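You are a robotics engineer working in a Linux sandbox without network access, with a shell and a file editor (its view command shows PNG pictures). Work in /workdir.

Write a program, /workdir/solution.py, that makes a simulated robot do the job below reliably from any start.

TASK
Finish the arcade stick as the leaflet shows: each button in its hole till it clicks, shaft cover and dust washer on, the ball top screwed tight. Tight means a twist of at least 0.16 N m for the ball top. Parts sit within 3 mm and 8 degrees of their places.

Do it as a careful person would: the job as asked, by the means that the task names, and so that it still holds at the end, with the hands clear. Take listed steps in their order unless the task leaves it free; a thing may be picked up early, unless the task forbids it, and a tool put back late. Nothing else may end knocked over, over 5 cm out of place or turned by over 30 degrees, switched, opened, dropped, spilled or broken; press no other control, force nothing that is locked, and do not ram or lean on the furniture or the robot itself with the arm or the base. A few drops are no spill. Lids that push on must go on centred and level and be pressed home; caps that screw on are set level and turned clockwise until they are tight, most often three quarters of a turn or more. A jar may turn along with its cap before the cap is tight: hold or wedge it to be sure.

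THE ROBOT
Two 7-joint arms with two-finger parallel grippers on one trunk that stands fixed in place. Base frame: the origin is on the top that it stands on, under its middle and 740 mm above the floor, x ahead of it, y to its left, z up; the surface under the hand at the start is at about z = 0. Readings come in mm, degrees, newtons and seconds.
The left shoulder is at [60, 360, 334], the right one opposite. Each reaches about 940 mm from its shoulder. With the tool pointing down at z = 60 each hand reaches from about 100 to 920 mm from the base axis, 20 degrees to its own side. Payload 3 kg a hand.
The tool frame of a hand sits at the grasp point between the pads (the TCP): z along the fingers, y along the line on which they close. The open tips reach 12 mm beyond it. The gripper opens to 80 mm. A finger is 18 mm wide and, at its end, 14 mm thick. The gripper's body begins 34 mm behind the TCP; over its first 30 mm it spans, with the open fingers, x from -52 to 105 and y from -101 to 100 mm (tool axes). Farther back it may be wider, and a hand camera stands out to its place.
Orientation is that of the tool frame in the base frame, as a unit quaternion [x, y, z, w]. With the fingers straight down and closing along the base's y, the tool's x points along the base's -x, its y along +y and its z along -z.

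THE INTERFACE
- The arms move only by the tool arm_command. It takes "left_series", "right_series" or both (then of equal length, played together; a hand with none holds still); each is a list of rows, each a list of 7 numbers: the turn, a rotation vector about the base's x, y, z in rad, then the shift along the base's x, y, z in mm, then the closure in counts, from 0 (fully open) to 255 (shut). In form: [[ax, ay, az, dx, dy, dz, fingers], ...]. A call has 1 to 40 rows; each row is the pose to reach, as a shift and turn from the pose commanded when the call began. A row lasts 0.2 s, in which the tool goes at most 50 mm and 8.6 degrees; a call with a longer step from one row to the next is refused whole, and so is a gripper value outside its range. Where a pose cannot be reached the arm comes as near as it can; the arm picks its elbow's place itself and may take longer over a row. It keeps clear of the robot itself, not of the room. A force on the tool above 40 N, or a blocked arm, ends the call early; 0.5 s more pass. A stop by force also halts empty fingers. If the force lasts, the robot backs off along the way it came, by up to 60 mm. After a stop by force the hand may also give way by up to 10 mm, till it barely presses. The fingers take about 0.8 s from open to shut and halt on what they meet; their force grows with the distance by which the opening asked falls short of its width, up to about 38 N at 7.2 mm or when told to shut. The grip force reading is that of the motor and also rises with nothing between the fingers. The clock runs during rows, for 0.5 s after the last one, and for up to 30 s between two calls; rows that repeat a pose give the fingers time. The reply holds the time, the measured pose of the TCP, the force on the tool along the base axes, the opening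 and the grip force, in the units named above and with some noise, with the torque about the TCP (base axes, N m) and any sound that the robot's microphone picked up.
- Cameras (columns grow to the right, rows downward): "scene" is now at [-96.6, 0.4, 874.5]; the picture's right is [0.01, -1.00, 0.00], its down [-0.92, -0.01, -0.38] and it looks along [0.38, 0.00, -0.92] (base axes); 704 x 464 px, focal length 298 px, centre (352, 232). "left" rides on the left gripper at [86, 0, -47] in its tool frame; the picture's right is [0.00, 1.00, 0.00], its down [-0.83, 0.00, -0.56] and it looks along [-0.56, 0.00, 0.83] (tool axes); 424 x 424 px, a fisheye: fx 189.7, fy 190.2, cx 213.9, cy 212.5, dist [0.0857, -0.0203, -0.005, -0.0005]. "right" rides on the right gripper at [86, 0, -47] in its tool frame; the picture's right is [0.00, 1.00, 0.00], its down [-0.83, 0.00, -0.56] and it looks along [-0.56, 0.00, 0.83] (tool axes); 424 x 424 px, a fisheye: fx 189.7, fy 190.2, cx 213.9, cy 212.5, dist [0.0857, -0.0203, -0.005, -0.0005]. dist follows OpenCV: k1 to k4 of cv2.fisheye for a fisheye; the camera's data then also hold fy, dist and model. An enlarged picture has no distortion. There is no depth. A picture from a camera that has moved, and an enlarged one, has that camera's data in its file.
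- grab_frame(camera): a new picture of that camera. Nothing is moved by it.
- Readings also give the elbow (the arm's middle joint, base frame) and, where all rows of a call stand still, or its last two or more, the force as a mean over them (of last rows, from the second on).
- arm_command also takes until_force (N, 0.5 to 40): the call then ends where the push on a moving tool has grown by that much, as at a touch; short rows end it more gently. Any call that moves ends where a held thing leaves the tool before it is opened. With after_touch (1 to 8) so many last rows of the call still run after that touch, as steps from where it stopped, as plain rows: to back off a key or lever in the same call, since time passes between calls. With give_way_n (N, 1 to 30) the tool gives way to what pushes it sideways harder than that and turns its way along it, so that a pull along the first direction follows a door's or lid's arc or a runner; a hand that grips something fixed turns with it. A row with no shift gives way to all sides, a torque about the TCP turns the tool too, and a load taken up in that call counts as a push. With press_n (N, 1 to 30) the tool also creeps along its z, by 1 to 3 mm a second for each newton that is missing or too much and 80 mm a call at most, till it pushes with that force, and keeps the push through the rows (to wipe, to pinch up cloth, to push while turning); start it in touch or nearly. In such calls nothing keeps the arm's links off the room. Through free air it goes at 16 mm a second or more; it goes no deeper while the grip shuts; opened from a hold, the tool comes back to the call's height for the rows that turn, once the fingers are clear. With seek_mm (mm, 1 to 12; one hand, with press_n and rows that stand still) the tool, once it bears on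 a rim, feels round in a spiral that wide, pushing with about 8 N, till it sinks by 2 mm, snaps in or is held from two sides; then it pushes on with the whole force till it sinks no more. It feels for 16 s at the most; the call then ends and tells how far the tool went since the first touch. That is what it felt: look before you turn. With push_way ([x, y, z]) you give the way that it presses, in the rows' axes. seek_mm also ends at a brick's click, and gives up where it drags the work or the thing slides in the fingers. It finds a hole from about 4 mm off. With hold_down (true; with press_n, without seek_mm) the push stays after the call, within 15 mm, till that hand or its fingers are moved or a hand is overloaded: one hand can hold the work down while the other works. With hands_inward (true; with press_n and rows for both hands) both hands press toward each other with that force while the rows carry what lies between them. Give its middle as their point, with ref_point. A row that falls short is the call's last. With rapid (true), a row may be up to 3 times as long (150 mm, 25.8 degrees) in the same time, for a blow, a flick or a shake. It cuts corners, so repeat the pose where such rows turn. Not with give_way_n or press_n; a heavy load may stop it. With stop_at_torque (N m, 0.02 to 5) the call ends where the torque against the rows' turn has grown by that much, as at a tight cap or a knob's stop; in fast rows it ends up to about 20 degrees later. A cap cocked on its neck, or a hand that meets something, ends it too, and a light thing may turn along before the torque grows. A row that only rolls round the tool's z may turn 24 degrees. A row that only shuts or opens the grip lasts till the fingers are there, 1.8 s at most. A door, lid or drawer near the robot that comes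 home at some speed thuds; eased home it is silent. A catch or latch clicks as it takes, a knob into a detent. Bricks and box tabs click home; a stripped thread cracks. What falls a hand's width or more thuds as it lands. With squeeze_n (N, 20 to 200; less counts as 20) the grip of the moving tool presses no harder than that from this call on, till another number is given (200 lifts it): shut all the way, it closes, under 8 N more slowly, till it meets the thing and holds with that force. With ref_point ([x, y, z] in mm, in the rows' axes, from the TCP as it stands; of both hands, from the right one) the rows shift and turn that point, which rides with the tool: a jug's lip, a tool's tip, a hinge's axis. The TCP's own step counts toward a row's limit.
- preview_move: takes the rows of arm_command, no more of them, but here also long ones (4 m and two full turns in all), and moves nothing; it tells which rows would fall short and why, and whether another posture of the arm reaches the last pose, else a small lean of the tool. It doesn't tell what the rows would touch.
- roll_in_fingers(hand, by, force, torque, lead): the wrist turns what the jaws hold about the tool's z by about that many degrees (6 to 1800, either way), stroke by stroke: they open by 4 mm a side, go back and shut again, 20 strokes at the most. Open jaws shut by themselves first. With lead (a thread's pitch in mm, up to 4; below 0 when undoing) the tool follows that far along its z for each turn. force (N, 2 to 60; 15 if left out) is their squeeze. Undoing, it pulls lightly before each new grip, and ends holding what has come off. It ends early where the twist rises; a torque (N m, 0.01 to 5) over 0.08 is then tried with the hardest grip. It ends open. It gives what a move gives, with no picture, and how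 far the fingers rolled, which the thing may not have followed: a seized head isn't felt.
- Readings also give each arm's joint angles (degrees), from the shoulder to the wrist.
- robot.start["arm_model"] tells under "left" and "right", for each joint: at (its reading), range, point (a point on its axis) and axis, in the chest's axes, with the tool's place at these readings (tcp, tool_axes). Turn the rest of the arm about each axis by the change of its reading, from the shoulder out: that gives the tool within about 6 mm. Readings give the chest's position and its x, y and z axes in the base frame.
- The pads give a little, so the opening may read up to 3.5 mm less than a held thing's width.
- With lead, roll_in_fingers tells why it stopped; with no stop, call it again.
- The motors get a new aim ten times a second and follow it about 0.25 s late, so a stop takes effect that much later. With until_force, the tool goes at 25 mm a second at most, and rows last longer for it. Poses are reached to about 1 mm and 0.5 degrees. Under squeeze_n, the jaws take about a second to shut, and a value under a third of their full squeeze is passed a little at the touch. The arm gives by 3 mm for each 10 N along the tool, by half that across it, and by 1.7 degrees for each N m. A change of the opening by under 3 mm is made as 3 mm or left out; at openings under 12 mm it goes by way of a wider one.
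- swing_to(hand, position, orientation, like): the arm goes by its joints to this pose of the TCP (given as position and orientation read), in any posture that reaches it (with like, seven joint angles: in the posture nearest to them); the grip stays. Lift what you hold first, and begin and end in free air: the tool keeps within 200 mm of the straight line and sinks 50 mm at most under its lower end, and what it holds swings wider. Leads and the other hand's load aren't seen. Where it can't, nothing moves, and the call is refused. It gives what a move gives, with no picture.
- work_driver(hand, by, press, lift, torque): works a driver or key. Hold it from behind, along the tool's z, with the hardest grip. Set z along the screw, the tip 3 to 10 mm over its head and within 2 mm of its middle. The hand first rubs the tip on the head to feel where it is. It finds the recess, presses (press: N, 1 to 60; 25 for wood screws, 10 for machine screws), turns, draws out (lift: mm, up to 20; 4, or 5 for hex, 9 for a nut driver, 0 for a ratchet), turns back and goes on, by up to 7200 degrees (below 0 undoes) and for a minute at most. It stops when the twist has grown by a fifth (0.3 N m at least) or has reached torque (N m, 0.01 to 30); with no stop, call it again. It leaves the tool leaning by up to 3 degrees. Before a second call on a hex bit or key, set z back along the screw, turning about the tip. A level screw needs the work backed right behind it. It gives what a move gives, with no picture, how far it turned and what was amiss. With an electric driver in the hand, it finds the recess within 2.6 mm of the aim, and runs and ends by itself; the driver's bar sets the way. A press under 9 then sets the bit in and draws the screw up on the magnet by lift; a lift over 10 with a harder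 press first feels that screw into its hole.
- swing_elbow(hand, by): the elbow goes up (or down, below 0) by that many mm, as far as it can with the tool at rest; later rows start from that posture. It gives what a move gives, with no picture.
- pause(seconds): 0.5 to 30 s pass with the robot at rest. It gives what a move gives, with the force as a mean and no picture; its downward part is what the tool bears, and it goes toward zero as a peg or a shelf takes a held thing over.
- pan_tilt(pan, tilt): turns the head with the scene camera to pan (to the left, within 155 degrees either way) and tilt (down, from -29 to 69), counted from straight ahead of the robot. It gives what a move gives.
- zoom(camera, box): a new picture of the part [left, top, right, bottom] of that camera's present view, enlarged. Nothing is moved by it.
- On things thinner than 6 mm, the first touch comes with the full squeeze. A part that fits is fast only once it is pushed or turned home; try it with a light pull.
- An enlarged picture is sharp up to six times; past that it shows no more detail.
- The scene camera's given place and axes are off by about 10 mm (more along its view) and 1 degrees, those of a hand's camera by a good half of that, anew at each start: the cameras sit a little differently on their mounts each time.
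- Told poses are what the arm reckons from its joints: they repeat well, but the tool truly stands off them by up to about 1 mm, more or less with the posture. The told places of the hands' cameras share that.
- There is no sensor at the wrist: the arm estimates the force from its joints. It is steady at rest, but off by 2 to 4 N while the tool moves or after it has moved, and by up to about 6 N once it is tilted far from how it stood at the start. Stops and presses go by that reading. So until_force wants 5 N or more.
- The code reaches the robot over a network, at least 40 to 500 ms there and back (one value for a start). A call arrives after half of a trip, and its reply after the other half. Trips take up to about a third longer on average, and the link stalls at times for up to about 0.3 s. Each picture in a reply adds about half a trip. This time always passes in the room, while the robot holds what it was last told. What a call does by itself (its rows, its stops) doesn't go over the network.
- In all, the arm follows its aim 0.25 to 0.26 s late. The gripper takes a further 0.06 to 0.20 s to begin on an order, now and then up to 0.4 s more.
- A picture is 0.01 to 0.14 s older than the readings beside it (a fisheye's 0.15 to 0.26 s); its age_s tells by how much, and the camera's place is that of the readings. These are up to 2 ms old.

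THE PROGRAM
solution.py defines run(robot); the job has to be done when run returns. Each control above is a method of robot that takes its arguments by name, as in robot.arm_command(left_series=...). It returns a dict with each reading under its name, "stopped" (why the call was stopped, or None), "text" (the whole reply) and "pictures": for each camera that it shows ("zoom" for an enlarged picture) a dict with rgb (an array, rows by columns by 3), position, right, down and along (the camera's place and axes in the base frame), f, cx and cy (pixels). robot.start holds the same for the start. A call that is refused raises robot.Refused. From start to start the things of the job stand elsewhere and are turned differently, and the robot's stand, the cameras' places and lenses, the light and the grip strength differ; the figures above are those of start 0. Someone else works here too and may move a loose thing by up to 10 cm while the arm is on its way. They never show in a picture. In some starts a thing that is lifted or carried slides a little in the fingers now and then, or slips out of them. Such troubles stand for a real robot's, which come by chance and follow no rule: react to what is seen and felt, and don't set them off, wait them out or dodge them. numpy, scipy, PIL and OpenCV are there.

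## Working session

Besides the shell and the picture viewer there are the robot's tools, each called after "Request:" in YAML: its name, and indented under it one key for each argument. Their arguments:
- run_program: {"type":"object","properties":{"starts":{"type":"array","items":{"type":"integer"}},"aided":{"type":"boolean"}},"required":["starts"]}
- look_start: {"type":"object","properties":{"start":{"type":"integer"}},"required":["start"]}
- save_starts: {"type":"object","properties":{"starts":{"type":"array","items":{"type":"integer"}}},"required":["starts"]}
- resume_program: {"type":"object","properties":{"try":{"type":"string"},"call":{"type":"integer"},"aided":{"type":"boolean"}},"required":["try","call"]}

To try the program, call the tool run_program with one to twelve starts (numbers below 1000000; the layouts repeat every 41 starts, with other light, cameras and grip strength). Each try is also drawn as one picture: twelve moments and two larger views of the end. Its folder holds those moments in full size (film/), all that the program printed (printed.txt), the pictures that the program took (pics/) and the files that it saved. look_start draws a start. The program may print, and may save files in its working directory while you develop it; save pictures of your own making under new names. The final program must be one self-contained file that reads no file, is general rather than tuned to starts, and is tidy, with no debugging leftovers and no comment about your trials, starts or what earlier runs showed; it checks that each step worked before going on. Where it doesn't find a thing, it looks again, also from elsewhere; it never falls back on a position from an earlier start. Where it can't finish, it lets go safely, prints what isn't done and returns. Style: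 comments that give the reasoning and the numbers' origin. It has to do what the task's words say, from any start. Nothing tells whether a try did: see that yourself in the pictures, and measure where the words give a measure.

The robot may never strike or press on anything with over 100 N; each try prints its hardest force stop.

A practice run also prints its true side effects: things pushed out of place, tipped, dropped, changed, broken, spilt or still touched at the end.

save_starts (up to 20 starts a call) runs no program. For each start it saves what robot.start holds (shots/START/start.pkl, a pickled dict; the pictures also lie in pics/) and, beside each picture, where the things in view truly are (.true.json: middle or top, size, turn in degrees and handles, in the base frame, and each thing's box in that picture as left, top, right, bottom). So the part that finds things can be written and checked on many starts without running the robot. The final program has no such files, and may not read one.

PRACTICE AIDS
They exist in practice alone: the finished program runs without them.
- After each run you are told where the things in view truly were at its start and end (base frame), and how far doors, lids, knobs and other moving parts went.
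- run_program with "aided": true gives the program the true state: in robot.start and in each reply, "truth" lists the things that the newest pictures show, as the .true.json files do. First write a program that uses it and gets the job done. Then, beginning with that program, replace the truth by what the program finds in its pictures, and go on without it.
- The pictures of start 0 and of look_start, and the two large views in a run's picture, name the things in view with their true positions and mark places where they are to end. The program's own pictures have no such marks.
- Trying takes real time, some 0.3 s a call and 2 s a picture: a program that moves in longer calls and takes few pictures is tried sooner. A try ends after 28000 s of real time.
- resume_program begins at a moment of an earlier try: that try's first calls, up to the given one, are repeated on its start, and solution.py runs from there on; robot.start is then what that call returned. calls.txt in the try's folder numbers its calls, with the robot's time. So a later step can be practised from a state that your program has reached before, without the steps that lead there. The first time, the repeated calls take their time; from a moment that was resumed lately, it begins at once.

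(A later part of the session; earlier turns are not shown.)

```bash
cd /workdir; sed -n 1,520p solution.py
```

```text
"""Finish the arcade stick: seven buttons, shaft cover, dust washer and ball top.

The scene camera maps the table. The hand cameras, first calibrated on the holes of the case,
measure each part before it is taken, again in the fingers, and again where it was put. A part
that cannot go in as it is held is set down upright on a free spot and taken anew.
Lengths are in mm, angles in degrees, forces in N; places are in the base frame.
"""
import copy
import heapq
from collections import namedtuple
from contextlib import suppress
from functools import cached_property, lru_cache
from itertools import product

import cv2
import numpy as np
from scipy.ndimage import binary_fill_holes
from scipy.spatial.transform import Rotation


class Setback(Exception):
    """A step did not go as planned; the job looks again and starts that step over."""


def expect(condition, trouble):
    if not condition:
        raise Setback(trouble)


# ------------------------------------------------------------------------------------ geometry

EX, EY, UP = np.eye(3)


def unit(v):
    return v / (np.linalg.norm(v, axis=-1, keepdims=True) + 1e-12)


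def distance(a, b):
    return float(np.linalg.norm(np.subtract(a, b)))


def angle(a, b):
    return float(np.degrees(np.arccos(np.clip(unit(a) @ unit(b), -1, 1))))


def wrap(degrees):
    return (degrees + 180) % 360 - 180


def heading(v):
    return float(np.degrees(np.arctan2(v[1], v[0])))


def spin(vector):
    return cv2.Rodrigues(np.array(vector, float))[0]


def turn(axis, degrees):
    return spin(np.radians(degrees) * axis)


def axes_about(z):
    """Right-handed axes (columns) whose third is z."""
    z = unit(z)
    x = unit(np.cross(EY if abs(z[1]) < 0.9 else EX, z))
    return np.column_stack([x, np.cross(z, x), z])


def at_height(point, z):
    return np.array([point[0], point[1], z], float)


def circle(count):
    a = np.linspace(0, 2 * np.pi, count, endpoint=False)
    return np.column_stack([np.cos(a), np.sin(a), np.zeros(count)])


def grid(*ticks):
    return np.stack(np.meshgrid(*ticks, indexing="ij"), -1).reshape(-1, len(ticks))


def disc(radius):
    """A round kernel; the radius is in pixels."""
    size = 2 * int(round(radius)) + 1
    return cv2.getStructuringElement(cv2.MORPH_ELLIPSE, (size, size))


class Body:
    """Something with a place (at) and axes of its own (the columns of axes)."""

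    def __init__(self, at, axes=np.eye(3)):
        self.at, self.axes = np.array(at, float), axes

    def local(self, points):
        return (points - self.at) @ self.axes

    def world(self, points):
        return self.at + np.asarray(points) @ self.axes.T

    def placed(self, at, axes=None):
        other = copy.copy(self)
        other.at, other.axes = np.array(at, float), self.axes if axes is None else axes
        return other

    def moved(self, step):
        """Shifted by step[:3] and turned about its own place by the rotation vector step[3:]."""
        return self.placed(self.at + step[:3], spin(step[3:]) @ self.axes)

    def seen_from(self, frame):
        return self.placed(frame.local(self.at), frame.axes.T @ self.axes)

    def carried_by(self, frame):
        return self.placed(frame.world(self.at), frame.axes @ self.axes)


class Box(Body):
    def __init__(self, x, y, z):
        spans = np.sort(np.array([x, y, z], float))
        super().__init__(spans.mean(1))
        self.half = (spans[:, 1] - spans[:, 0]) / 2

    def blocks(self, points, eye):
        """Whether it stands between each point and the eye."""
        start = self.local(points)
        way = self.local(eye) - start + 1e-9
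        first, last = np.sort([(-self.half - start) / way, (self.half - start) / way], 0)
        return np.maximum(first.max(-1), 0) < np.minimum(last.min(-1), 1)

    def skin(self, spacing):
        points = grid(*[np.linspace(-h, h, int(np.ceil(2 * h / spacing)) + 1) for h in self.half])
        return self.world(points[np.isclose(np.abs(points), self.half).any(1)])


# ---------------------------------------------------------------------------------- the things

class Shape:
    """A turned shape: its outer profile as (radius, height above its middle), from the foot up.

    grip is the height at which the pads take it, topple the tilt from which it still settles
    upright when let go (about half of its tipping angle), bore the radius of a through hole.
    """

    def __init__(self, profile, grip, topple, bore=0.):
        self.r, self.h = np.array(profile, float).T
        self.grip, self.topple, self.bore = grip, topple, bore
        self.radius, self.foot, self.top = self.r.max(), self.h[0], self.h[-1]


def button_shape(less):
    """Body, flange and domed cap; the small button is the large one with 3 mm less radius."""
    profile = [(13.3, 0), (14.75, 1.5), (14.75, 20.4), (16.5, 20.4), (16.5, 24), (15.5, 24.8),
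               (12.4, 24.8), (12.4, 27.2), (11.3, 28.1), (5, 29.1)]
    return Shape([(r - less, h - 14.5) for r, h in profile], grip=7.7, topple=15)


# All sizes were measured in calibrated pictures of the parts.
LARGE, SMALL = button_shape(0), button_shape(3)
TUBE = Shape([(6.5, -13.5), (6.5, 13.5)], grip=6, topple=7, bore=4.8)
RING = Shape([(19, -1), (19, 1)], grip=0, topple=40, bore=7.2)
# The ball is a sphere of 35 mm, cut flat 15.5 mm under its middle, where its hole is.
SPHERE = Shape([(17.5 * np.cos(a), 17.5 * np.sin(a)) for a in np.linspace(-1.088, 1.56, 22)],
               grip=0, topple=20)
SOCKET = 3.2  # the radius of that hole
SHAFT = Shape([(4.5, 0), (4.5, 28), (3, 28), (3, 37)], grip=0, topple=0)

Kind = namedtuple("Kind", "name colour shape")
RED, YELLOW, BLUE, GREEN = (Kind(f"{colour} button", colour, LARGE)
                            for colour in ("red", "yellow", "blue", "green"))
ORANGE = Kind("orange button", "orange", SMALL)
COVER = Kind("shaft cover", "white", TUBE)
WASHER = Kind("dust washer", "white", RING)
BALL = Kind("ball top", "red", SPHERE)
STICK = Kind("shaft", "white", SHAFT)

# The leaflet's steps in its order. A seat is where the part's middle ends, from the middle of
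# the panel: to the right, toward the START hole, and up.
Step = namedtuple("Step", "kind seat")
STEPS = [Step(RED, (86, 22, -5.9)), Step(YELLOW, (49, 24, -5.9)), Step(BLUE, (12, 12, -5.9)),
         Step(BLUE, (86, -17, -5.9)), Step(RED, (47, -15, -5.9)), Step(GREEN, (8, -27, -5.9)),
         Step(ORANGE, (-22, 58, -5.9)),
         Step(COVER, (-78, -8, 13.5)), Step(WASHER, (-78, -8, 1)), Step(BALL, (-78, -8, 44))]
BUTTON_STEPS, COVER_STEP, WASHER_STEP = STEPS[:7], STEPS[7], STEPS[8]
PANEL = 52.5  # height of the panel over the table

# Points on the edges that a camera should see, the directions across them (outward), and the
# colour on their inner side.
Edges = namedtuple("Edges", "points normals colour")


def ring_edges(middle, axes, radius, eye, colour):
    out = circle(40 if radius > 6 else 24) @ axes.T
    points = middle + radius * out
    return Edges(points, unit(np.cross(np.cross(axes[:, 2], out), eye - points))
                 * np.sign((eye - middle) @ axes[:, 2]), colour)


def line_edges(start, end, normal, eye, colour):
    points = np.linspace(start, end, int(distance(start, end) / 4))
    across = unit(np.cross(end - start, eye - points))
    return Edges(points, across * np.sign(across @ normal)[:, None], colour)


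class Part(Body):
    def __init__(self, kind, at, axis=UP):
        super().__init__(at, axes_about(np.asarray(axis, float)))
        self.kind, self.shape, self.colour = kind, kind.shape, kind.colour

    @property
    def axis(self):
        return self.axes[:, 2]

    @property
    def foot(self):
        return self.at + self.shape.foot * self.axis

    @property
    def tilt(self):
        tilt = angle(self.axis, UP)
        return min(tilt, 180 - tilt) if self.shape.bore else tilt

    @property
    def depth(self):
        """How far its lowest point lies under its middle."""
        rise = self.axis[2]
        return float((self.shape.r * np.sqrt(max(0., 1 - rise ** 2)) - self.shape.h * rise).max())

    def ends(self):
        """Cover and washer are alike at both ends, so either may count as the top."""
        return [self, Part(self.kind, self.at, -self.axis)] if self.shape.bore else [self]

    def resting(self, level):
        return self.placed(at_height(self.at, level + self.depth))

    def skin(self):
        s = self.shape
        rings = zip(np.r_[s.r[0] / 2, s.r, s.r[-1] / 2], np.r_[s.foot, s.h, s.top])
        return self.world(np.vstack([r * circle(16) + h * UP for r, h in rings]))

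    def blocks(self, points, eye):
        s, way = self.shape, unit(eye - points)
        nearest = ((self.at - points) * way).sum(1)
        # Starting 1 mm out and allowing 0.2 mm keeps an edge from hiding itself.
        steps = np.maximum(nearest + np.linspace(-1, 1, 25)[:, None] * max(s.radius, s.top), 1)
        p = self.local(points + steps[..., None] * way)
        r = np.hypot(p[..., 0], p[..., 1])
        return ((r < np.interp(p[..., 2], s.h, s.r, left=0, right=0) - 0.2) & (r > s.bore)).any(0)

    def edges(self, eye):
        """Its outline, where the surface turns away from the eye, and the mouth of its bore."""
        s, e = self.shape, self.local(eye)
        if s is SPHERE:
            sight = axes_about(eye - self.at)
            back = s.radius ** 2 / distance(eye, self.at)
            rim = ring_edges(self.at + back * sight[:, 2], sight,
                             np.sqrt(s.radius ** 2 - back ** 2), eye, self.colour)
            socket = ring_edges(self.foot, self.axes, SOCKET, eye, "dark")
            return [rim, socket] if e[2] < s.foot else [rim]
        r, h = np.r_[0, s.r, 0], np.r_[s.foot, s.h, s.top]
        lengths = np.hypot(np.diff(r), np.diff(h))
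        out, up = np.diff(h) / lengths, -np.diff(r) / lengths
        around = circle(56 if s.radius > 10 else 24)  # points about as dense as along its sides
        points, normals = [], []
        facing = out[:, None] * (around @ e - r[:-1, None]) + (up * (e[2] - h[:-1]))[:, None] > 0
        for k in range(1, len(lengths)):
            if up[k] * out[k - 1] - out[k] * up[k - 1] > 0:  # a convex corner
                way = around[facing[k - 1] != facing[k]]
                p = r[k] * way + h[k] * UP
                n = unit(np.cross(np.cross(UP, way), e - p))
                mean = (out[k - 1] + out[k]) * way + (up[k - 1] + up[k]) * UP
                points.append(p)
                normals.append(n * np.sign((n * mean).sum(1))[:, None])
        for k in np.flatnonzero(out > 0.3):
            cosine = (r[k] - up[k] * (e[2] - h[k]) / out[k]) / max(np.hypot(*e[:2]), 1e-6)
            for side in (-1, 1) if abs(cosine) < 1 else ():
                way = turn(UP, heading(e) + side * np.degrees(np.arccos(cosine)))[:, 0]
                t = (np.arange(0.75, lengths[k], 1.5) / lengths[k])[:, None]
                points.append((r[k] + t * (r[k + 1] - r[k])) * way
                              + (h[k] + t * (h[k + 1] - h[k])) * UP)
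                normals.append(np.tile(out[k] * way + up[k] * UP, (len(t), 1)))
        points, normals = self.world(np.vstack(points)), np.vstack(normals) @ self.axes.T
        # An edge with the part itself behind it hardly shows.
        shows = ~self.blocks(points + 0.8 * normals, 2 * points - eye)
        found = [Edges(points[shows], normals[shows], self.colour)]
        if s.bore and abs(e[2]) > s.top:
            mouth = self.world(np.sign(e[2]) * s.top * UP)
            found.append(ring_edges(mouth, self.axes, s.bore, eye,
                                    "dark" if self.colour == "white" else "any"))
        return found


class Case(Body):
    """Its place is the middle of its panel. done lists the steps whose parts are on it."""
    HALF = np.array([132., 87.])
    STRIPE = (112., -73.4, 1.4)  # the orange line: half length, place, half width
    DISC = 12.  # radius of the black disc round the shaft

    def __init__(self, at, yaw, done):
        super().__init__(at_height(at, PANEL), turn(UP, yaw))
        self.done = done

    def seated(self, step):
        return Part(step.kind, self.world(step.seat))

    def mouth(self, step):
        return self.world(at_height(step.seat, 0))

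    def fittings(self):
        return [self.seated(step) for step in self.done] + [Part(STICK, self.mouth(COVER_STEP))]

    def block(self):
        x, y = self.HALF
        return Box((-x, x), (-y, y), (-PANEL, -1.5)).carried_by(self)

    def covers(self, point, margin=0.):
        return bool((np.abs(self.local(point)[:2]) < self.HALF + margin).all())

    def blocks(self, points, eye):
        return np.any([thing.blocks(points, eye) for thing in [self.block(), *self.fittings()]], 0)

    def edges(self, eye):
        half, v, width = self.STRIPE
        found = [line_edges(self.world([-half, v + side * width, 0]),
                            self.world([half, v + side * width, 0]),
                            side * self.axes[:, 1], eye, "bright") for side in (-1, 1)]
        for step in BUTTON_STEPS:
            if step in self.done:
                for points, normals, colour in self.seated(step).edges(eye):
                    shows = points[:, 2] > self.at[2]
                    found.append(Edges(points[shows], normals[shows], colour))
            else:
                found.append(ring_edges(self.mouth(step) - 0.7 * UP, self.axes,
                                        step.kind.shape.r[1] + 0.3, eye, "dark"))
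        if WASHER_STEP in self.done:
            return found + self.seated(WASHER_STEP).edges(eye)[:1]
        return found + [ring_edges(self.mouth(COVER_STEP), self.axes, self.DISC, eye, "dark")]


class Board(Body):
    """The wooden board with three pegs on which the washer lies; its place is the washer's peg."""
    X, Y, HEIGHT = (-26., 70.), (-28., 72.), 10.
    SEAT = 22.  # how high the washer lies
    PEGS, PEG_HEIGHT = np.array([(0., 0., 0.), (24., 47., 0.), (47., 1., 0.)]), 26.

    def corners(self):
        return self.world([(self.X[i], self.Y[j], 0) for i, j in ((0, 0), (1, 0), (1, 1), (0, 1))])

    def covers(self, point):
        x, y, _ = self.local(point)
        return self.X[0] < x < self.X[1] and self.Y[0] < y < self.Y[1]

    def edges(self, eye):
        corners = self.corners() + self.HEIGHT * UP
        return [line_edges(a, b, np.cross(b - a, UP), eye, "any")
                for a, b in zip(corners, np.roll(corners, -1, 0))]

    def blocks(self, points, eye):
        return Box(self.X, self.Y, (0, self.HEIGHT - 1)).carried_by(self).blocks(points, eye)


# ------------------------------------------------------------------------- measuring by camera

# Colours as (log red/green, log green/blue), which shading hardly changes; read off pictures.
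COLOURS = [("table", 0.25, 0.42), ("table", 0.30, 0.58), ("white", 0.02, 0.02),
           ("white", 0.10, 0.12), ("teal", -0.7, 0.0), ("red", 1.0, 0.2), ("red", 1.0, 0.48),
           ("red", 0.7, 0.1), ("orange", 0.72, 0.78), ("orange", 0.63, 0.47),
           ("yellow", 0.27, 1.1), ("green", -0.45, 0.6), ("blue", -0.3, -0.42)]
COLOUR_NAMES = np.array([c[0] for c in COLOURS])
COLOUR_VALUES = np.array([c[1:] for c in COLOURS], np.float32)


def chroma(rgb):
    logs = np.log(np.maximum(rgb, 0) + 6)  # the 6 tames the grain in dark pixels
    return logs[..., :2] - logs[..., 1:]


def colour_gap(rgb, colour):
    values = COLOUR_VALUES[COLOUR_NAMES == colour]
    return np.linalg.norm(chroma(rgb)[..., None, :] - values, axis=-1).min(-1)


def name_colours(rgb, cast=0.):
    """The name of each pixel's nearest colour."""
    gaps = ((chroma(rgb)[..., None, :] - cast - COLOUR_VALUES) ** 2).sum(-1)
    return COLOUR_NAMES[gaps.argmin(-1)]


class View(Body):
    """A picture without distortion. Its axes are right, down and along; screens are the things
    that may stand in the way of what is looked at."""

    def __init__(self, rgb, at, axes, f, centre, screens=()):
        super().__init__(at, axes)
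        self.rgb, self.f, self.centre, self.screens = rgb, f, np.array(centre), list(screens)

    def pixels(self, points):
        p = self.local(points)
        return self.centre + self.f * p[..., :2] / np.maximum(p[..., 2:], 1)

    def shows(self, points, margin=3):
        pixels = self.pixels(points)
        return ((pixels > margin) & (pixels < np.array(self.rgb.shape[1::-1]) - margin)).all(-1)

    def sample(self, points):
        pixels = (self.pixels(points) - 0.5).astype(np.float32)
        return cv2.remap(self.rgb, pixels, None, cv2.INTER_CUBIC, borderMode=cv2.BORDER_REPLICATE)

    def hidden(self, points, screens):
        blocked = np.zeros(len(points), bool)
        for screen in screens:
            blocked |= screen.blocks(points, self.at)
        return blocked


def trace(view, body, reach, screens=()):
    """Looks across each visible edge of the body, up to reach either way, for the real edge.

    Gives the points, their normals, how far out the real edges lie, and how sure each is (0..1).
    """
    found = [(np.zeros((0, 3)), np.zeros((0, 3)), np.zeros(0), np.zeros(0))]
    groups = body.edges(view.at)
    every = np.vstack([group.points for group in groups])
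    seen = view.shows(every)
    seen[seen] = ~view.hidden(every[seen], [body, *view.screens, *screens])
    ends = np.cumsum([len(group.points) for group in groups])
    for (points, normals, colour), keep in zip(groups, np.split(seen, ends[:-1])):
        if not keep.any():
            continue
        points, normals = points[keep], normals[keep]
        pixel = view.local(points)[:, 2].mean() / view.f
        pace = max(pixel / 2, reach / 16, 0.12)
        count = int(np.ceil(reach / pace)) + 1
        offsets = pace * np.arange(-count, count + 1)

        def across(by):
            rgb = view.sample(points[:, None] + (offsets + by)[:, None] * normals[:, None])
            return np.maximum(cv2.GaussianBlur(rgb, (7, 1), 1.2), 0)

        change = (across(pace) - across(-pace)) / (across(0).mean(1, keepdims=True) + 30)
        strength = np.abs(change).sum(-1)
        if colour in ("dark", "bright"):
            strength = np.maximum(change.sum(-1) * (1 if colour == "dark" else -1), 0)
        elif colour == "white":  # even in its shade it has more blue than the wood or the panel
            strength = np.maximum(-3 * change[..., 2], 0)
        elif colour != "any":
            # Glare bleaches the outer millimetre of a glossy part, so its colour counts deeper in.
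            inside = np.minimum(*[colour_gap(across(-4 * pace - d), colour) for d in (0, 1.5)])
            strength *= np.clip((colour_gap(across(4 * pace), colour) - inside) / 0.3, 0, 1)
        # Of two like edges the nearer one wins.
        best = np.argmax(strength * np.exp(-0.7 * (offsets / reach) ** 2), 1)
        inner = np.clip(best, 1, len(offsets) - 2)
        before, peak, after = (strength[np.arange(len(best)), inner + k] for k in (-1, 0, 1))
        between = np.clip((after - before) / (4 * peak - 2 * before - 2 * after + 1e-6), -1, 1)
        sure = peak ** 2 / (peak ** 2 + 0.08 ** 2) * (best == inner)  # 0.08 is twice the grain
        found.append((points, normals, offsets[inner] + pace * between, sure))
    return [np.concatenate(column) for column in zip(*found)]


def levers(points, normals, pivot):
    """How far each edge goes outward for a shift of its body, and for a turn about the pivot."""
    return np.hstack([normals, np.cross(points - pivot, normals)])


def robust_step(rows, offsets, sure, reach, spread, strayed):
    """The step that best explains the offsets, with stray edges weighed down. The unknowns have
    already strayed so far from their first guess, which is good to within spread."""
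    scale = max(reach / 4, 0.2)
    step, weights = np.zeros(len(spread)), sure
    for _ in range(6):
        # Neighbouring edge points share their errors, so each counts as good to 1 mm only.
        normal = rows.T @ (weights[:, None] * rows) + np.diag(spread ** -2.)
        step = np.linalg.solve(normal, rows.T @ (weights * offsets) - strayed / spread ** 2)
        weights = sure / (1 + ((offsets - rows @ step) / scale) ** 2) ** 2
    return step


def support(views, body, screens=()):
    """The share of the body's visible edges that the pictures confirm."""
    total = count = 0
    for view in views:
        near = max(0.5, distance(view.at, body.at) / view.f)
        _, _, offsets, sure = trace(view, body, 2.5 * near, screens)
        total += (sure * np.exp(-0.5 * (offsets / near) ** 2)).sum()
        count += len(sure)
    return total / max(count, 30)


def fit(views, body, shift, tilt, reaches=(4, 2.5, 1.5, 1), screens=(), frame=np.eye(3)):
    """Moves the body till its edges lie on those in the pictures. shift and tilt tell how far
    it may be from the guess, along and about the axes of frame."""
    spread = np.r_[np.broadcast_to(shift, 3), np.radians(np.broadcast_to(tilt, 3))]
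    basis, strayed = np.kron(np.eye(2), frame), np.zeros(6)
    for reach in reaches:
        traces = [trace(view, body, reach, screens) for view in views]
        points, normals, offsets, sure = map(np.concatenate, zip(*traces))
        step = robust_step(levers(points, normals, body.at) @ basis, offsets, sure, reach,
                           spread, strayed)
        strayed += step
        body = body.moved(basis @ step)
    return body


def find_socket(view, ball):
    """The ball, turned so that its hole is where the picture shows it; None if it shows none."""
    # Seen more than 65 degrees off its axis, the hole is too thin a slit.
    sight = axes_about(view.at - ball.at)
    turns = [v for v in grid(*[np.radians(np.arange(-66, 67, 2.5))] * 2, [0.]) if v @ v < 1.3]
    frames = np.array([sight @ spin(v) for v in turns])
    flat = np.vstack([0.5 * SOCKET * circle(6), 1.7 * SOCKET * circle(12)]) - SPHERE.foot * UP
    points = ball.at + np.einsum("nij,kj->nki", frames, flat)
    rgb = view.sample(points)
    dark = (rgb[:, :6, 0].mean(1) + 3) / (np.sort(rgb[:, 6:, 0])[:, 2] + 3)
    hidden = view.hidden(points[:, :6].reshape(-1, 3), view.screens).reshape(-1, 6).any(1)
    dark[hidden | ((name_colours(rgb[:, 6:]) == "red").mean(1) < 0.6)] = 1
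    if dark.min() > 0.75:  # shading alone gives 0.9 and more, the hole about 0.5
        return None
    ball = Part(BALL, ball.at, -frames[dark.argmin()][:, 2])
    return fit([view], ball, 1, 10, (2, 1.5, 1, 1))
```

```bash
cd /workdir; sed -n 520,1000p solution.py
```

```text
def calibrate(views, case, error, spread, case_spread):
    """Finds the camera's error and the case's place with which all views agree on its edges.
    The views stand where the camera was told to be; the spreads tell what to trust how far."""
    spread = np.r_[np.repeat(spread, 3), [case_spread] * 2, [0.01] * 3, case_spread / 3]
    spread[[3, 4, 5, 9, 10, 11]] *= np.pi / 180
    strayed = np.r_[error, np.zeros(6)]
    for reach in (10, 8, 5, 3, 2, 1.5, 1, 1):
        rows, traces = [], []
        for view in views:
            view = corrected(view, strayed[:6])
            points, normals, *found = trace(view, case, max(reach, 1.5 * view.at[2] / view.f))
            own = levers(points, normals, view.at) @ np.kron(np.eye(2), view.axes)
            rows.append(np.hstack([-own, levers(points, normals, case.at)]))
            traces.append(found)
        step = robust_step(np.vstack(rows), *map(np.concatenate, zip(*traces)), reach, spread,
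                           strayed)
        strayed += step
        case = case.moved(step[6:])
    return strayed[:6], case


def corrected(camera, error):
    """The camera where it truly is; the error is a shift and a turn in its own axes."""
    return camera.placed(camera.world(error[:3]), camera.axes @ spin(error[3:]))


# ---------------------------------------------------------------------------- cameras and arms

def told_place(picture):
    axes = np.column_stack([picture["right"], picture["down"], picture["along"]])
    return Body(picture["position"], Rotation.from_matrix(axes).as_matrix())


class Camera:
    """error is how the camera truly stands from its told place: a shift and a turn, own axes."""

    def __init__(self, robot, name):
        self.robot, self.name, self.error = robot, name, np.zeros(6)
        self.lens = robot.start["pictures"][name]
        self.size = np.array(self.lens["rgb"].shape[1::-1], float)
        self.told = told_place(self.lens)

    def pixels(self, place, points):
        lens, p = self.lens, place.local(points)
        flat = p[:, :2] / np.maximum(p[:, 2:], 1)
        if lens.get("model") == "fisheye":
            r = np.linalg.norm(flat, axis=1, keepdims=True) + 1e-9
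            t = np.arctan(r)
            flat *= t * (1 + sum(k * t ** (2 * n + 2) for n, k in enumerate(lens["dist"]))) / r
        return flat * lens["f"] + [lens["cx"], lens["cy"]]

    def zoom(self, points):
        """An enlarged picture that holds these points."""
        pixels = self.pixels(corrected(self.told, self.error), points)
        low, high = np.clip([pixels.min(0), pixels.max(0)], 0, self.size)
        half = self.size / 2 * np.clip(((high - low) / self.size).max(), 1 / 6, 0.99)
        middle = np.clip((low + high) / 2, half + 1, self.size - half - 1)
        box = np.r_[middle - half, middle + half].tolist()
        picture = self.robot.zoom(camera=self.name, box=box)["pictures"]["zoom"]
        self.told = told_place(picture)
        place = corrected(self.told, self.error)
        rgb = cv2.GaussianBlur(picture["rgb"].astype(np.float32), (0, 0), 0.7)
        return View(rgb, place.at, place.axes, picture["f"], (picture["cx"], picture["cy"]))


class Pose(Body):
    """A place of the tool. At yaw 0 and pitch 0 it points down with its camera toward the robot;
    a pitch below 0 leans it toward the camera's side. The jaws always close level."""

    def __init__(self, at, yaw, pitch=0.):
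        super().__init__(at, turn(UP, yaw) @ np.diag([-1., 1., -1.]) @ turn(EY, pitch))
        self.yaw, self.pitch = float(yaw), float(pitch)

    def raised(self, by, back=0.):
        """So much higher, and so much farther back along the tool."""
        return self.placed(self.at + by * UP - back * self.axes[:, 2])

    def toward(self, other, share):
        return Pose(self.at + share * (other.at - self.at),
                    self.yaw + share * (other.yaw - self.yaw),
                    self.pitch + share * (other.pitch - self.pitch))

    def steps_to(self, other, length, degrees):
        """How many steps of that length or turn it is to the other pose."""
        return max(distance(self.at, other.at) / length,
                   np.hypot(other.yaw - self.yaw, other.pitch - self.pitch) / degrees)

    def way_to(self, other, length, degrees):
        """The poses after each of those steps."""
        count = int(self.steps_to(other, length, degrees)) + 1
        return [self.toward(other, (k + 1) / count) for k in range(count)]


TIPS = 12.  # how far the fingers reach beyond the tool's point


def finger_boxes(opening):
    """Pads and shanks in the tool's frame, as measured in pictures."""
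    y = opening / 2
    return [box for s in (-1, 1) for box in (Box((-9, 9), (s * y, s * (y + 15)), (-6, TIPS)),
                                             Box((-10.5, 10.5), (s * y, s * (y + 26)), (-34, -6)))]


# The rest of the hand, likewise: its bar, the lug on its back, the camera and its stalk.
HAND_BOXES = [Box((-21, 21), (-104, 101), (-70, -34)), Box((-33, 33), (-104, 101), (-155, -70)),
              Box((-52, -31), (-17, 17), (-87, -47)), Box((72, 110), (-15, 15), (-88, -47)),
              Box((30, 72), (-15, 15), (-110, -80))]


def closure_for(opening):
    return int(round(255 * np.clip(1 - opening / 80, 0, 1)))


SHOULDER = np.array([60., 360., 334.])  # the left one
ALOFT = np.array([403., 0., 66.])  # from the shoulder to a hand that is high over everything

# The robot keeps its hands well clear of its own two columns and of its mast. Each row is a point
# of the tool and its least distance from a column and from the mast; fitted to what preview_move
# allows, they are good to 7 mm.
KEEP_CLEAR = np.array([(0, 0, 0, 92, 94), (0, -50, -30, 140, 68), (0, 0, -30, 140, 60),
                       (0, 50, -30, 140, 68), (0, -110, -36, 0, 68), (0, 110, -36, 0, 68),
                       (0, 0, -90, 171, 60), (0, 0, -207, 195, 60), (62, 0, -65, 144, 46)])


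def crowding(pose):
    """By how much the hand may be too near the robot itself."""
    x, y, _ = pose.world(KEEP_CLEAR[:, :3]).T
    gaps = np.column_stack([np.hypot(x - 52, np.abs(y) - SHOULDER[1]), np.hypot(x + 3, y)])
    return max(0., (KEEP_CLEAR[:, 3:] + 7 - gaps).max())


class Arm:
    def __init__(self, robot, side):
        self.robot, self.side, self.sign = robot, side, 1 if side == "left" else -1
        self.shoulder = SHOULDER * [1, self.sign, 1]
        # Parked here it hides nothing from the scene camera and is out of the other's way.
        self.home = self.aloft(48 * self.sign, 20 * self.sign)
        self.camera, self.closure = Camera(robot, side), 0
        self.mount = self.camera.told.seen_from(self.told_tool(robot.start))
        self.held = None  # the part in the fingers, in the tool's frame
        self.read(robot.start)

    def told_tool(self, reply):
        axes = Rotation.from_quat(reply[f"{self.side}_orientation"]).as_matrix()
        return Body(reply[f"{self.side}_position"], axes)

    def note(self, tool):
        self.tool = tool
        self.camera.told = self.mount.carried_by(tool)
        # The last joint tells which way round the tool is wound.
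        rough = heading(tool.at - self.shoulder) + self.sign * self.joints[6]
        yaw = rough + wrap(heading(tool.axes[:, 1]) - 90 - rough)
        along = Pose(tool.at, yaw).axes.T @ tool.axes[:, 2]
        self.pose = Pose(tool.at, yaw, np.degrees(np.arctan2(along[0], along[2])))

    def read(self, reply):
        """Takes in a reply; tells whether the call ran through."""
        self.joints = reply[f"{self.side}_joint angles"]
        self.note(self.told_tool(reply))
        self.text, self.opening = reply["text"], reply[f"{self.side}_gripper_width"]
        self.push, self.cramped = reply[f"{self.side}_force"][2], "out of reach" in self.text
        return not reply["stopped"] and not self.cramped

    def rows(self, poses, start):
        rows, last = [], np.zeros(3)
        for pose in poses:
            vector = Rotation.from_matrix(pose.axes @ start.axes.T).as_rotvec()
            # Past half a turn the vector goes on growing instead of jumping to the other side.
            last = min(vector, vector - 2 * np.pi * unit(vector), key=lambda v: distance(v, last))
            rows.append([*last.tolist(), *(pose.at - start.at).tolist(), self.closure])
        return rows

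    def command(self, rows, **options):
        return self.read(self.robot.arm_command(**{f"{self.side}_series": rows}, **options))

    def stay(self, count=1, **options):
        return self.command([[0., 0., 0., 0., 0., 0., self.closure]] * count, **options)

    def go(self, goal, pace=45., **options):
        """Along a straight line, easing in and out, at pace mm a row; tells whether it got there.
        Rows count from the measured pose, which also takes out any standing error."""
        steps, ramp = self.pose.steps_to(goal, pace, 7.5), 0.35 if pace > 5 else 1.
        speeds = np.array([1.])
        while speeds.sum() < steps or speeds[0] > ramp:
            count = np.arange(1, len(speeds) + 2)
            speeds = np.minimum(1, ramp * np.minimum(count, count[::-1]))
        poses = [self.pose.toward(goal, share) for share in speeds.cumsum() / speeds.sum()]
        poses.append(goal)  # time to settle
        start = self.tool
        for first in range(0, len(poses), 40):
            if not self.command(self.rows(poses[first:first + 40], start), **options):
                return False
            start = poses[first:first + 40][-1]
        return True

    def travel(self, *path, **options):
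        """A move through free air, with whatever is held."""
        for pose in path:
            if self.pose.steps_to(pose, 1.5, 1) < 1 and pose is not path[-1]:
                continue
            clear = self.go(pose, **options)
            if self.cramped:  # on a long way the elbow may sag toward the mast
                self.raise_elbow()
                clear = self.go(pose, **options)
            expect(self.held is None or (self.opening > 5 and "left the tool" not in self.text),
                   "the part slipped from the fingers")
            expect(clear, "a move was stopped")

    def raise_elbow(self):
        with suppress(self.robot.Refused):
            self.read(self.robot.swing_elbow(hand=self.side, by=300))

    def follow(self, route):
        """The last leg of a route leads down among the things, so it ends at a touch."""
        self.travel(*route[:-1])
        self.travel(route[-1], pace=25, until_force=12)

    def aloft(self, bearing, yaw):
        return Pose(self.shoulder + turn(UP, bearing) @ ALOFT, yaw)

    def swing(self, pose):
        """By the joints to a pose aloft, to end with the elbow straight up. Along rows the arm
        picks its elbow's place itself and drifts into postures that reach less."""
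        bearing = heading(pose.at - self.shoulder)
        joints = [-self.sign * bearing, -28, 0, 136, 0, 72, self.sign * (pose.yaw - bearing)]
        if np.abs(np.subtract(self.joints, joints)).max() > 30:
            with suppress(self.robot.Refused):
                self.read(self.robot.swing_to(
                    hand=self.side, position=pose.at.tolist(), like=joints,
                    orientation=Rotation.from_matrix(pose.axes).as_quat().tolist()))

    @property
    def is_aloft(self):
        return self.pose.at[2] > self.home.at[2] - 10

    def face(self, goal):
        """Swings aloft toward the goal, as far as the mast and the joints let it."""
        bearing = self.sign * np.clip(self.sign * heading(goal.at - self.shoulder), -58, 48)
        easy = self.easy_yaw(self.aloft(bearing, 0).at)
        self.swing(self.aloft(bearing, np.clip(goal.yaw, easy - 140, easy + 140)))

    def reaches(self, *path):
        poses = [pose for a, b in zip([self.pose, *path], path) for pose in a.way_to(b, 400, 30)]
        reply = self.robot.preview_move(**{f"{self.side}_series": self.rows(poses, self.tool)})
        self.cramped = "every row is in reach" not in reply["text"]
        return not self.cramped

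    def set_jaws(self, opening, **options):
        self.closure = closure_for(opening)
        self.stay(**options)

    def look(self, points):
        """An enlarged picture of these points, with the own hand as what may hide them."""
        view = self.camera.zoom(np.asarray(points))
        # The picture tells the orientation more finely than the reading. Its place is taken from
        # the reading, so that what is seen and what is moved share one frame.
        self.note(Body(self.tool.at, self.camera.told.axes @ self.mount.axes.T))
        view.at, view.screens = self.eye(self.tool).at, self.screens()
        return view

    def screens(self):
        return [box.carried_by(self.tool) for box in finger_boxes(self.opening) + HAND_BOXES[:1]]

    def eye(self, pose):
        """The true place of the camera, were the tool at this pose."""
        return corrected(self.mount.carried_by(pose), self.camera.error)

    def easy_yaw(self, at):
        """The last joint's range of 328 degrees lies about the arm's heading, 45 degrees inward."""
        return heading(at - self.shoulder) - 45 * self.sign

    def unwound(self, at, yaw):
        """The turn of this yaw that the last joint can take."""
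        return self.easy_yaw(at) + wrap(yaw - self.easy_yaw(at))

    def wrist(self, pose):
        """The wrist joint lies 210 mm behind the tool and 88 mm off its axis, toward the arm."""
        back = pose.world([0, 0, -210])
        return back + 88 * unit(np.cross(pose.axes[:, 2],
                                         np.cross(self.shoulder - back, pose.axes[:, 2])))

    def strain(self, pose):
        """A price for poses near the robot, or near the end of a joint's range. The wrist can be
        235 to 725 mm from the shoulder, and on its way up a low one has to pass it."""
        reach = self.wrist(pose) - self.shoulder
        span, passing = np.linalg.norm([reach, at_height(reach, max(reach[2], 0))], axis=1)
        twist = abs(pose.yaw - self.easy_yaw(pose.at))
        return (0.3 * max(0., 300 - passing, span - 620) + 2 * max(0., 255 - passing, span - 700)
                + 0.5 * max(0., twist - 110) + 5 * crowding(pose))

    def effort(self, pose):
        """A small price for the way there, to settle ties."""
        return 0.008 * distance(self.pose.at, pose.at) + 0.02 * abs(self.pose.yaw - pose.yaw)


def around(point, radius):
    """Points that frame a ball of this radius, for a picture."""
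    return point + radius * unit(grid(*[(-1., 0., 1.)] * 3))


# ------------------------------------------------------------------------ the map of the table

CELL = 2.
MAP_X, MAP_Y = np.arange(-100, 760, CELL), np.arange(-800, 800, CELL)
MAP = grid(MAP_X, MAP_Y, [0.]).reshape(len(MAP_X), len(MAP_Y), 3)
# The parts lie between the arms, from the mast to the leaflets; one that fell may roll farther.
FIELD = grid([0., 590.], [-500., 480.], [0.])
OUTFIELDS = [grid([0., 690.], [0., side], [0.]) for side in (-790, 790)]
# The mast with its clamp and foot, and an arm's foot; measured in pictures.
MAST = [Box((-100, 25), (-25, 25), (0, 900)), Box((0, 73), (-27, 27), (0, 106)),
        Box((-100, 50), (-50, 50), (0, 55))]
ARM_FOOT_RADIUS = 80.
WALL_X = 690.


class Spot(namedtuple("Spot", "kinds patch view levels holes alone")):
    """A patch in a view that may be a part of one of these kinds, resting on one of these levels
    or in one of these holes; alone is how free of furniture it stands (0..1)."""

    def place(self, level):
        """Seen from aside, a part's middle stands nearer the camera than its patch."""
        ground, height = MAP[self.patch].mean(0), level - self.kinds[0].shape.foot
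        return ground + (self.view.at - ground) * height / self.view.at[2]

    @cached_property
    def at(self):
        return self.place(self.levels[0])

    def guesses(self, kind):
        return [*(part for level in self.levels
                  for part in ways_to_rest(kind, self.place(level), level)),
                *(part for hole in self.holes for part in ways_to_sink(kind, hole))]

    def leaning(self, view, reach):
        """The washer that fits best if it leans on something. With so much freedom anything fits
        better, so 0.1 is taken off its support."""
        guesses = [part for level in self.levels if level != Board.SEAT
                   for part in ways_to_lean(self.place(level + 9), level)]
        part, trust = recognise(view, guesses, reach)
        return part, trust - 0.1

    def likeness(self, kind):
        """About 1 for a part of this kind that stands free, and under 0.3 for most else."""
        trust = {k: recognise(self.view, ways_to_rest(k, self.at, self.levels[0]), 4)[1]
                 for k in self.kinds}
        if kind is WASHER:  # the others look much the same when they lean
            trust[kind] = max(trust[kind], self.leaning(self.view, 6)[1])
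        return max(0., 0.3 + 2 * trust[kind] - max(trust.values())) ** 3 * self.alone ** 2


def cells(points):
    """Map coordinates in OpenCV's order: column (y), then row (x)."""
    return ((points[..., :2] - [MAP_X[0], MAP_Y[0]]) / CELL)[..., ::-1]


def footprint(points):
    mask = np.zeros(MAP.shape[:2], np.uint8)
    cv2.fillConvexPoly(mask, cv2.convexHull(np.round(cells(points) * 16).astype(np.int32)), 1,
                       shift=4)
    return mask > 0


def grown(mask, by):
    return cv2.dilate(mask.astype(np.uint8), disc(by / CELL)) > 0


def opened(mask, width):
    """Without what is narrower than width."""
    return cv2.morphologyEx(mask.astype(np.uint8), cv2.MORPH_OPEN, disc(width / CELL / 2)) > 0


def patches(mask, least, most):
    """The connected patches whose area lies between these many square mm."""
    count, labels, stats, _ = cv2.connectedComponentsWithStats(mask.astype(np.uint8))
    return [labels == k for k in range(1, count) if least < stats[k, 4] * CELL ** 2 < most]


def from_arm_feet():
    return np.hypot(MAP[..., 0] - SHOULDER[0], np.abs(MAP[..., 1]) - SHOULDER[1])


def find_case(view, done, yaws=range(0, 360, 4)):
    """Matches a grey panel with marks at its holes against the picture, then fits its edges."""
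    points = MAP[::2, ::2] + PANEL * UP
    rgb = cv2.resize(view.sample(MAP + PANEL * UP), points.shape[1::-1], None, 0, 0, cv2.INTER_AREA)
    seen, grey = view.shows(points), np.clip(rgb.mean(-1), 0, 255)
    usual = cv2.medianBlur(grey.astype(np.uint8), 15) + 10.
    panel = seen & (name_colours(rgb) == "white") & (grey < 1.5 * usual)
    marked = seen * np.clip(4 * np.abs(grey + 10 - usual) / usual + ~panel, 0, 1)
    ticks = 2 * CELL * np.arange(-45, 46)
    near = grid(ticks, ticks, [0.]).reshape(len(ticks), len(ticks), 3)
    seats = np.array([step.seat[:2] for step in STEPS])
    best = (-np.inf,)
    for yaw in yaws:
        flat = (near @ turn(UP, yaw))[..., :2]
        outside = (np.abs(flat) - Case.HALF).max(-1)
        from_seat = np.linalg.norm(flat[..., None, :] - seats, axis=-1).min(-1)
        plain, rim, holes = (outside < -4) & (from_seat > 18), abs(outside - 12) < 8, from_seat < 13
        score = sum(cv2.filter2D(layer.astype(np.float32), -1, yes / yes.sum() - no / no.sum())
                    for layer, yes, no in ((panel, plain, rim), (marked, holes, plain)))
        top = np.unravel_index(score.argmax(), score.shape)
        if score[top] > best[0]:
            best = (score[top], Case(points[top], yaw, done))
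    case = fit([view], best[1], (10, 10, 5), (0.01, 0.01, 5), (8, 6, 4, 3, 2, 2))
    return Case(case.at, heading(case.axes[:, 0]), done) if support([view], case) > 0.4 else None


def rough_calibration(views, case):
    """A hand camera's shift misplaces the case by a step that turns with the hand. So views from
    several sides give a first guess of both: the case, and the camera's error."""
    yaws = heading(case.axes[:, 0]) + np.arange(-8, 9, 4)
    found = [(view, seen) for view in views for seen in [find_case(view, case.done, yaws)] if seen]
    expect(len(found) > 2, "the hand camera sees the case from too few sides")
    rows = np.vstack([np.hstack([np.eye(2), -view.axes[:2]]) for view, _ in found])
    answer = np.linalg.lstsq(rows, np.ravel([seen.at[:2] for _, seen in found]), rcond=0.01)[0]
    return found[0][1].placed(at_height(answer, PANEL)), np.r_[answer[2:], 0, 0, 0]


def find_board(view, peg):
    boards = [Board(at_height(peg, 0), turn(UP, yaw)) for yaw in range(0, 360, 6)]
    board = max(boards, key=lambda b: support([view], b))
    board = fit([view], board, (2, 2, 0.01), (0.01, 0.01, 5), (3, 2))
    return board if support([view], board) > 0.42 else None


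def ways_to_rest(kind, at, level):
    """Upright, on its head, and on its side in every direction; on the case also leaning."""
    shape, axes = kind.shape, [UP]
    if shape is TUBE:
        axes += list(circle(12)[:6])
    elif shape in (LARGE, SMALL):  # lying, a button rests on its flange and its foot: 5 degrees up
        axes += [-UP, *(circle(12) + 0.09 * UP)]
    if level > Board.SEAT and shape is not SPHERE:
        axes += list(0.4 * circle(8) + UP)
    return [Part(kind, at, axis).resting(level) for axis in axes]


def ways_to_lean(at, level):
    """The washer at every slant, with its low side on that level."""
    return [Part(WASHER, at, turn(UP, yaw) @ turn(EY, tilt) @ UP).resting(level)
            for yaw, tilt in product(range(0, 360, 40), (18, 30, 45, 65))]


def ways_to_sink(kind, hole):
    """Over an open hole a button is down on its tabs, or lies across it, or is cocked by some
    30 degrees between its rims; the heights follow from the sizes of both."""
    if kind.shape not in (LARGE, SMALL):
        return []
    return [Part(kind, hole - 5 * UP),
            *(Part(kind, hole + 10 * UP, way + 0.2 * UP) for way in circle(12)),
            *(Part(kind, hole + 3 * way + 8 * UP, 0.58 * way + UP) for way in circle(12))]


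def recognise(view, guesses, reach):
    """The part that best explains the picture within reach of one of these, and its support."""
    def slid(part):
        swivel = 15 if 10 < part.tilt < 170 else 0.01
        return fit([view], part, (reach, reach, 0.3), (0.01, 0.01, swivel), (reach, reach / 2, 2))

    def settled(part):
        """One that leans, or is among the things on the case, has more play."""
        leeway = 3 if part.at[2] > Board.SEAT + 10 or 10 < part.tilt % 90 < 80 else 1
        return fit([view], part, (2, 2, leeway), 0.01 if part.kind is BALL else 4 * leeway,
                   (1 + leeway, 2, 1.5, 1, 1))

    best = sorted(map(slid, guesses), key=lambda part: -support([view], part))[:3]
    return max(((part, support([view], part)) for part in map(settled, best)), key=lambda t: t[1])


class Survey:
    """What one picture from above tells: spots that may be parts, and how high all else may be."""

    def __init__(self, view, case, board):
        self.view, self.board, self.spots = view, board, []
        self.holes = [case.mouth(step) for step in BUTTON_STEPS if step not in case.done]
        self.loose = {step.kind for step in STEPS if step not in case.done}
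        rgb, seen = view.sample(MAP), view.shows(MAP)
        seen[seen] = ~view.hidden(MAP[seen], view.screens)
        # The table's wood tells the light's colour cast.
        wood = seen & (name_colours(rgb) == "table")
```

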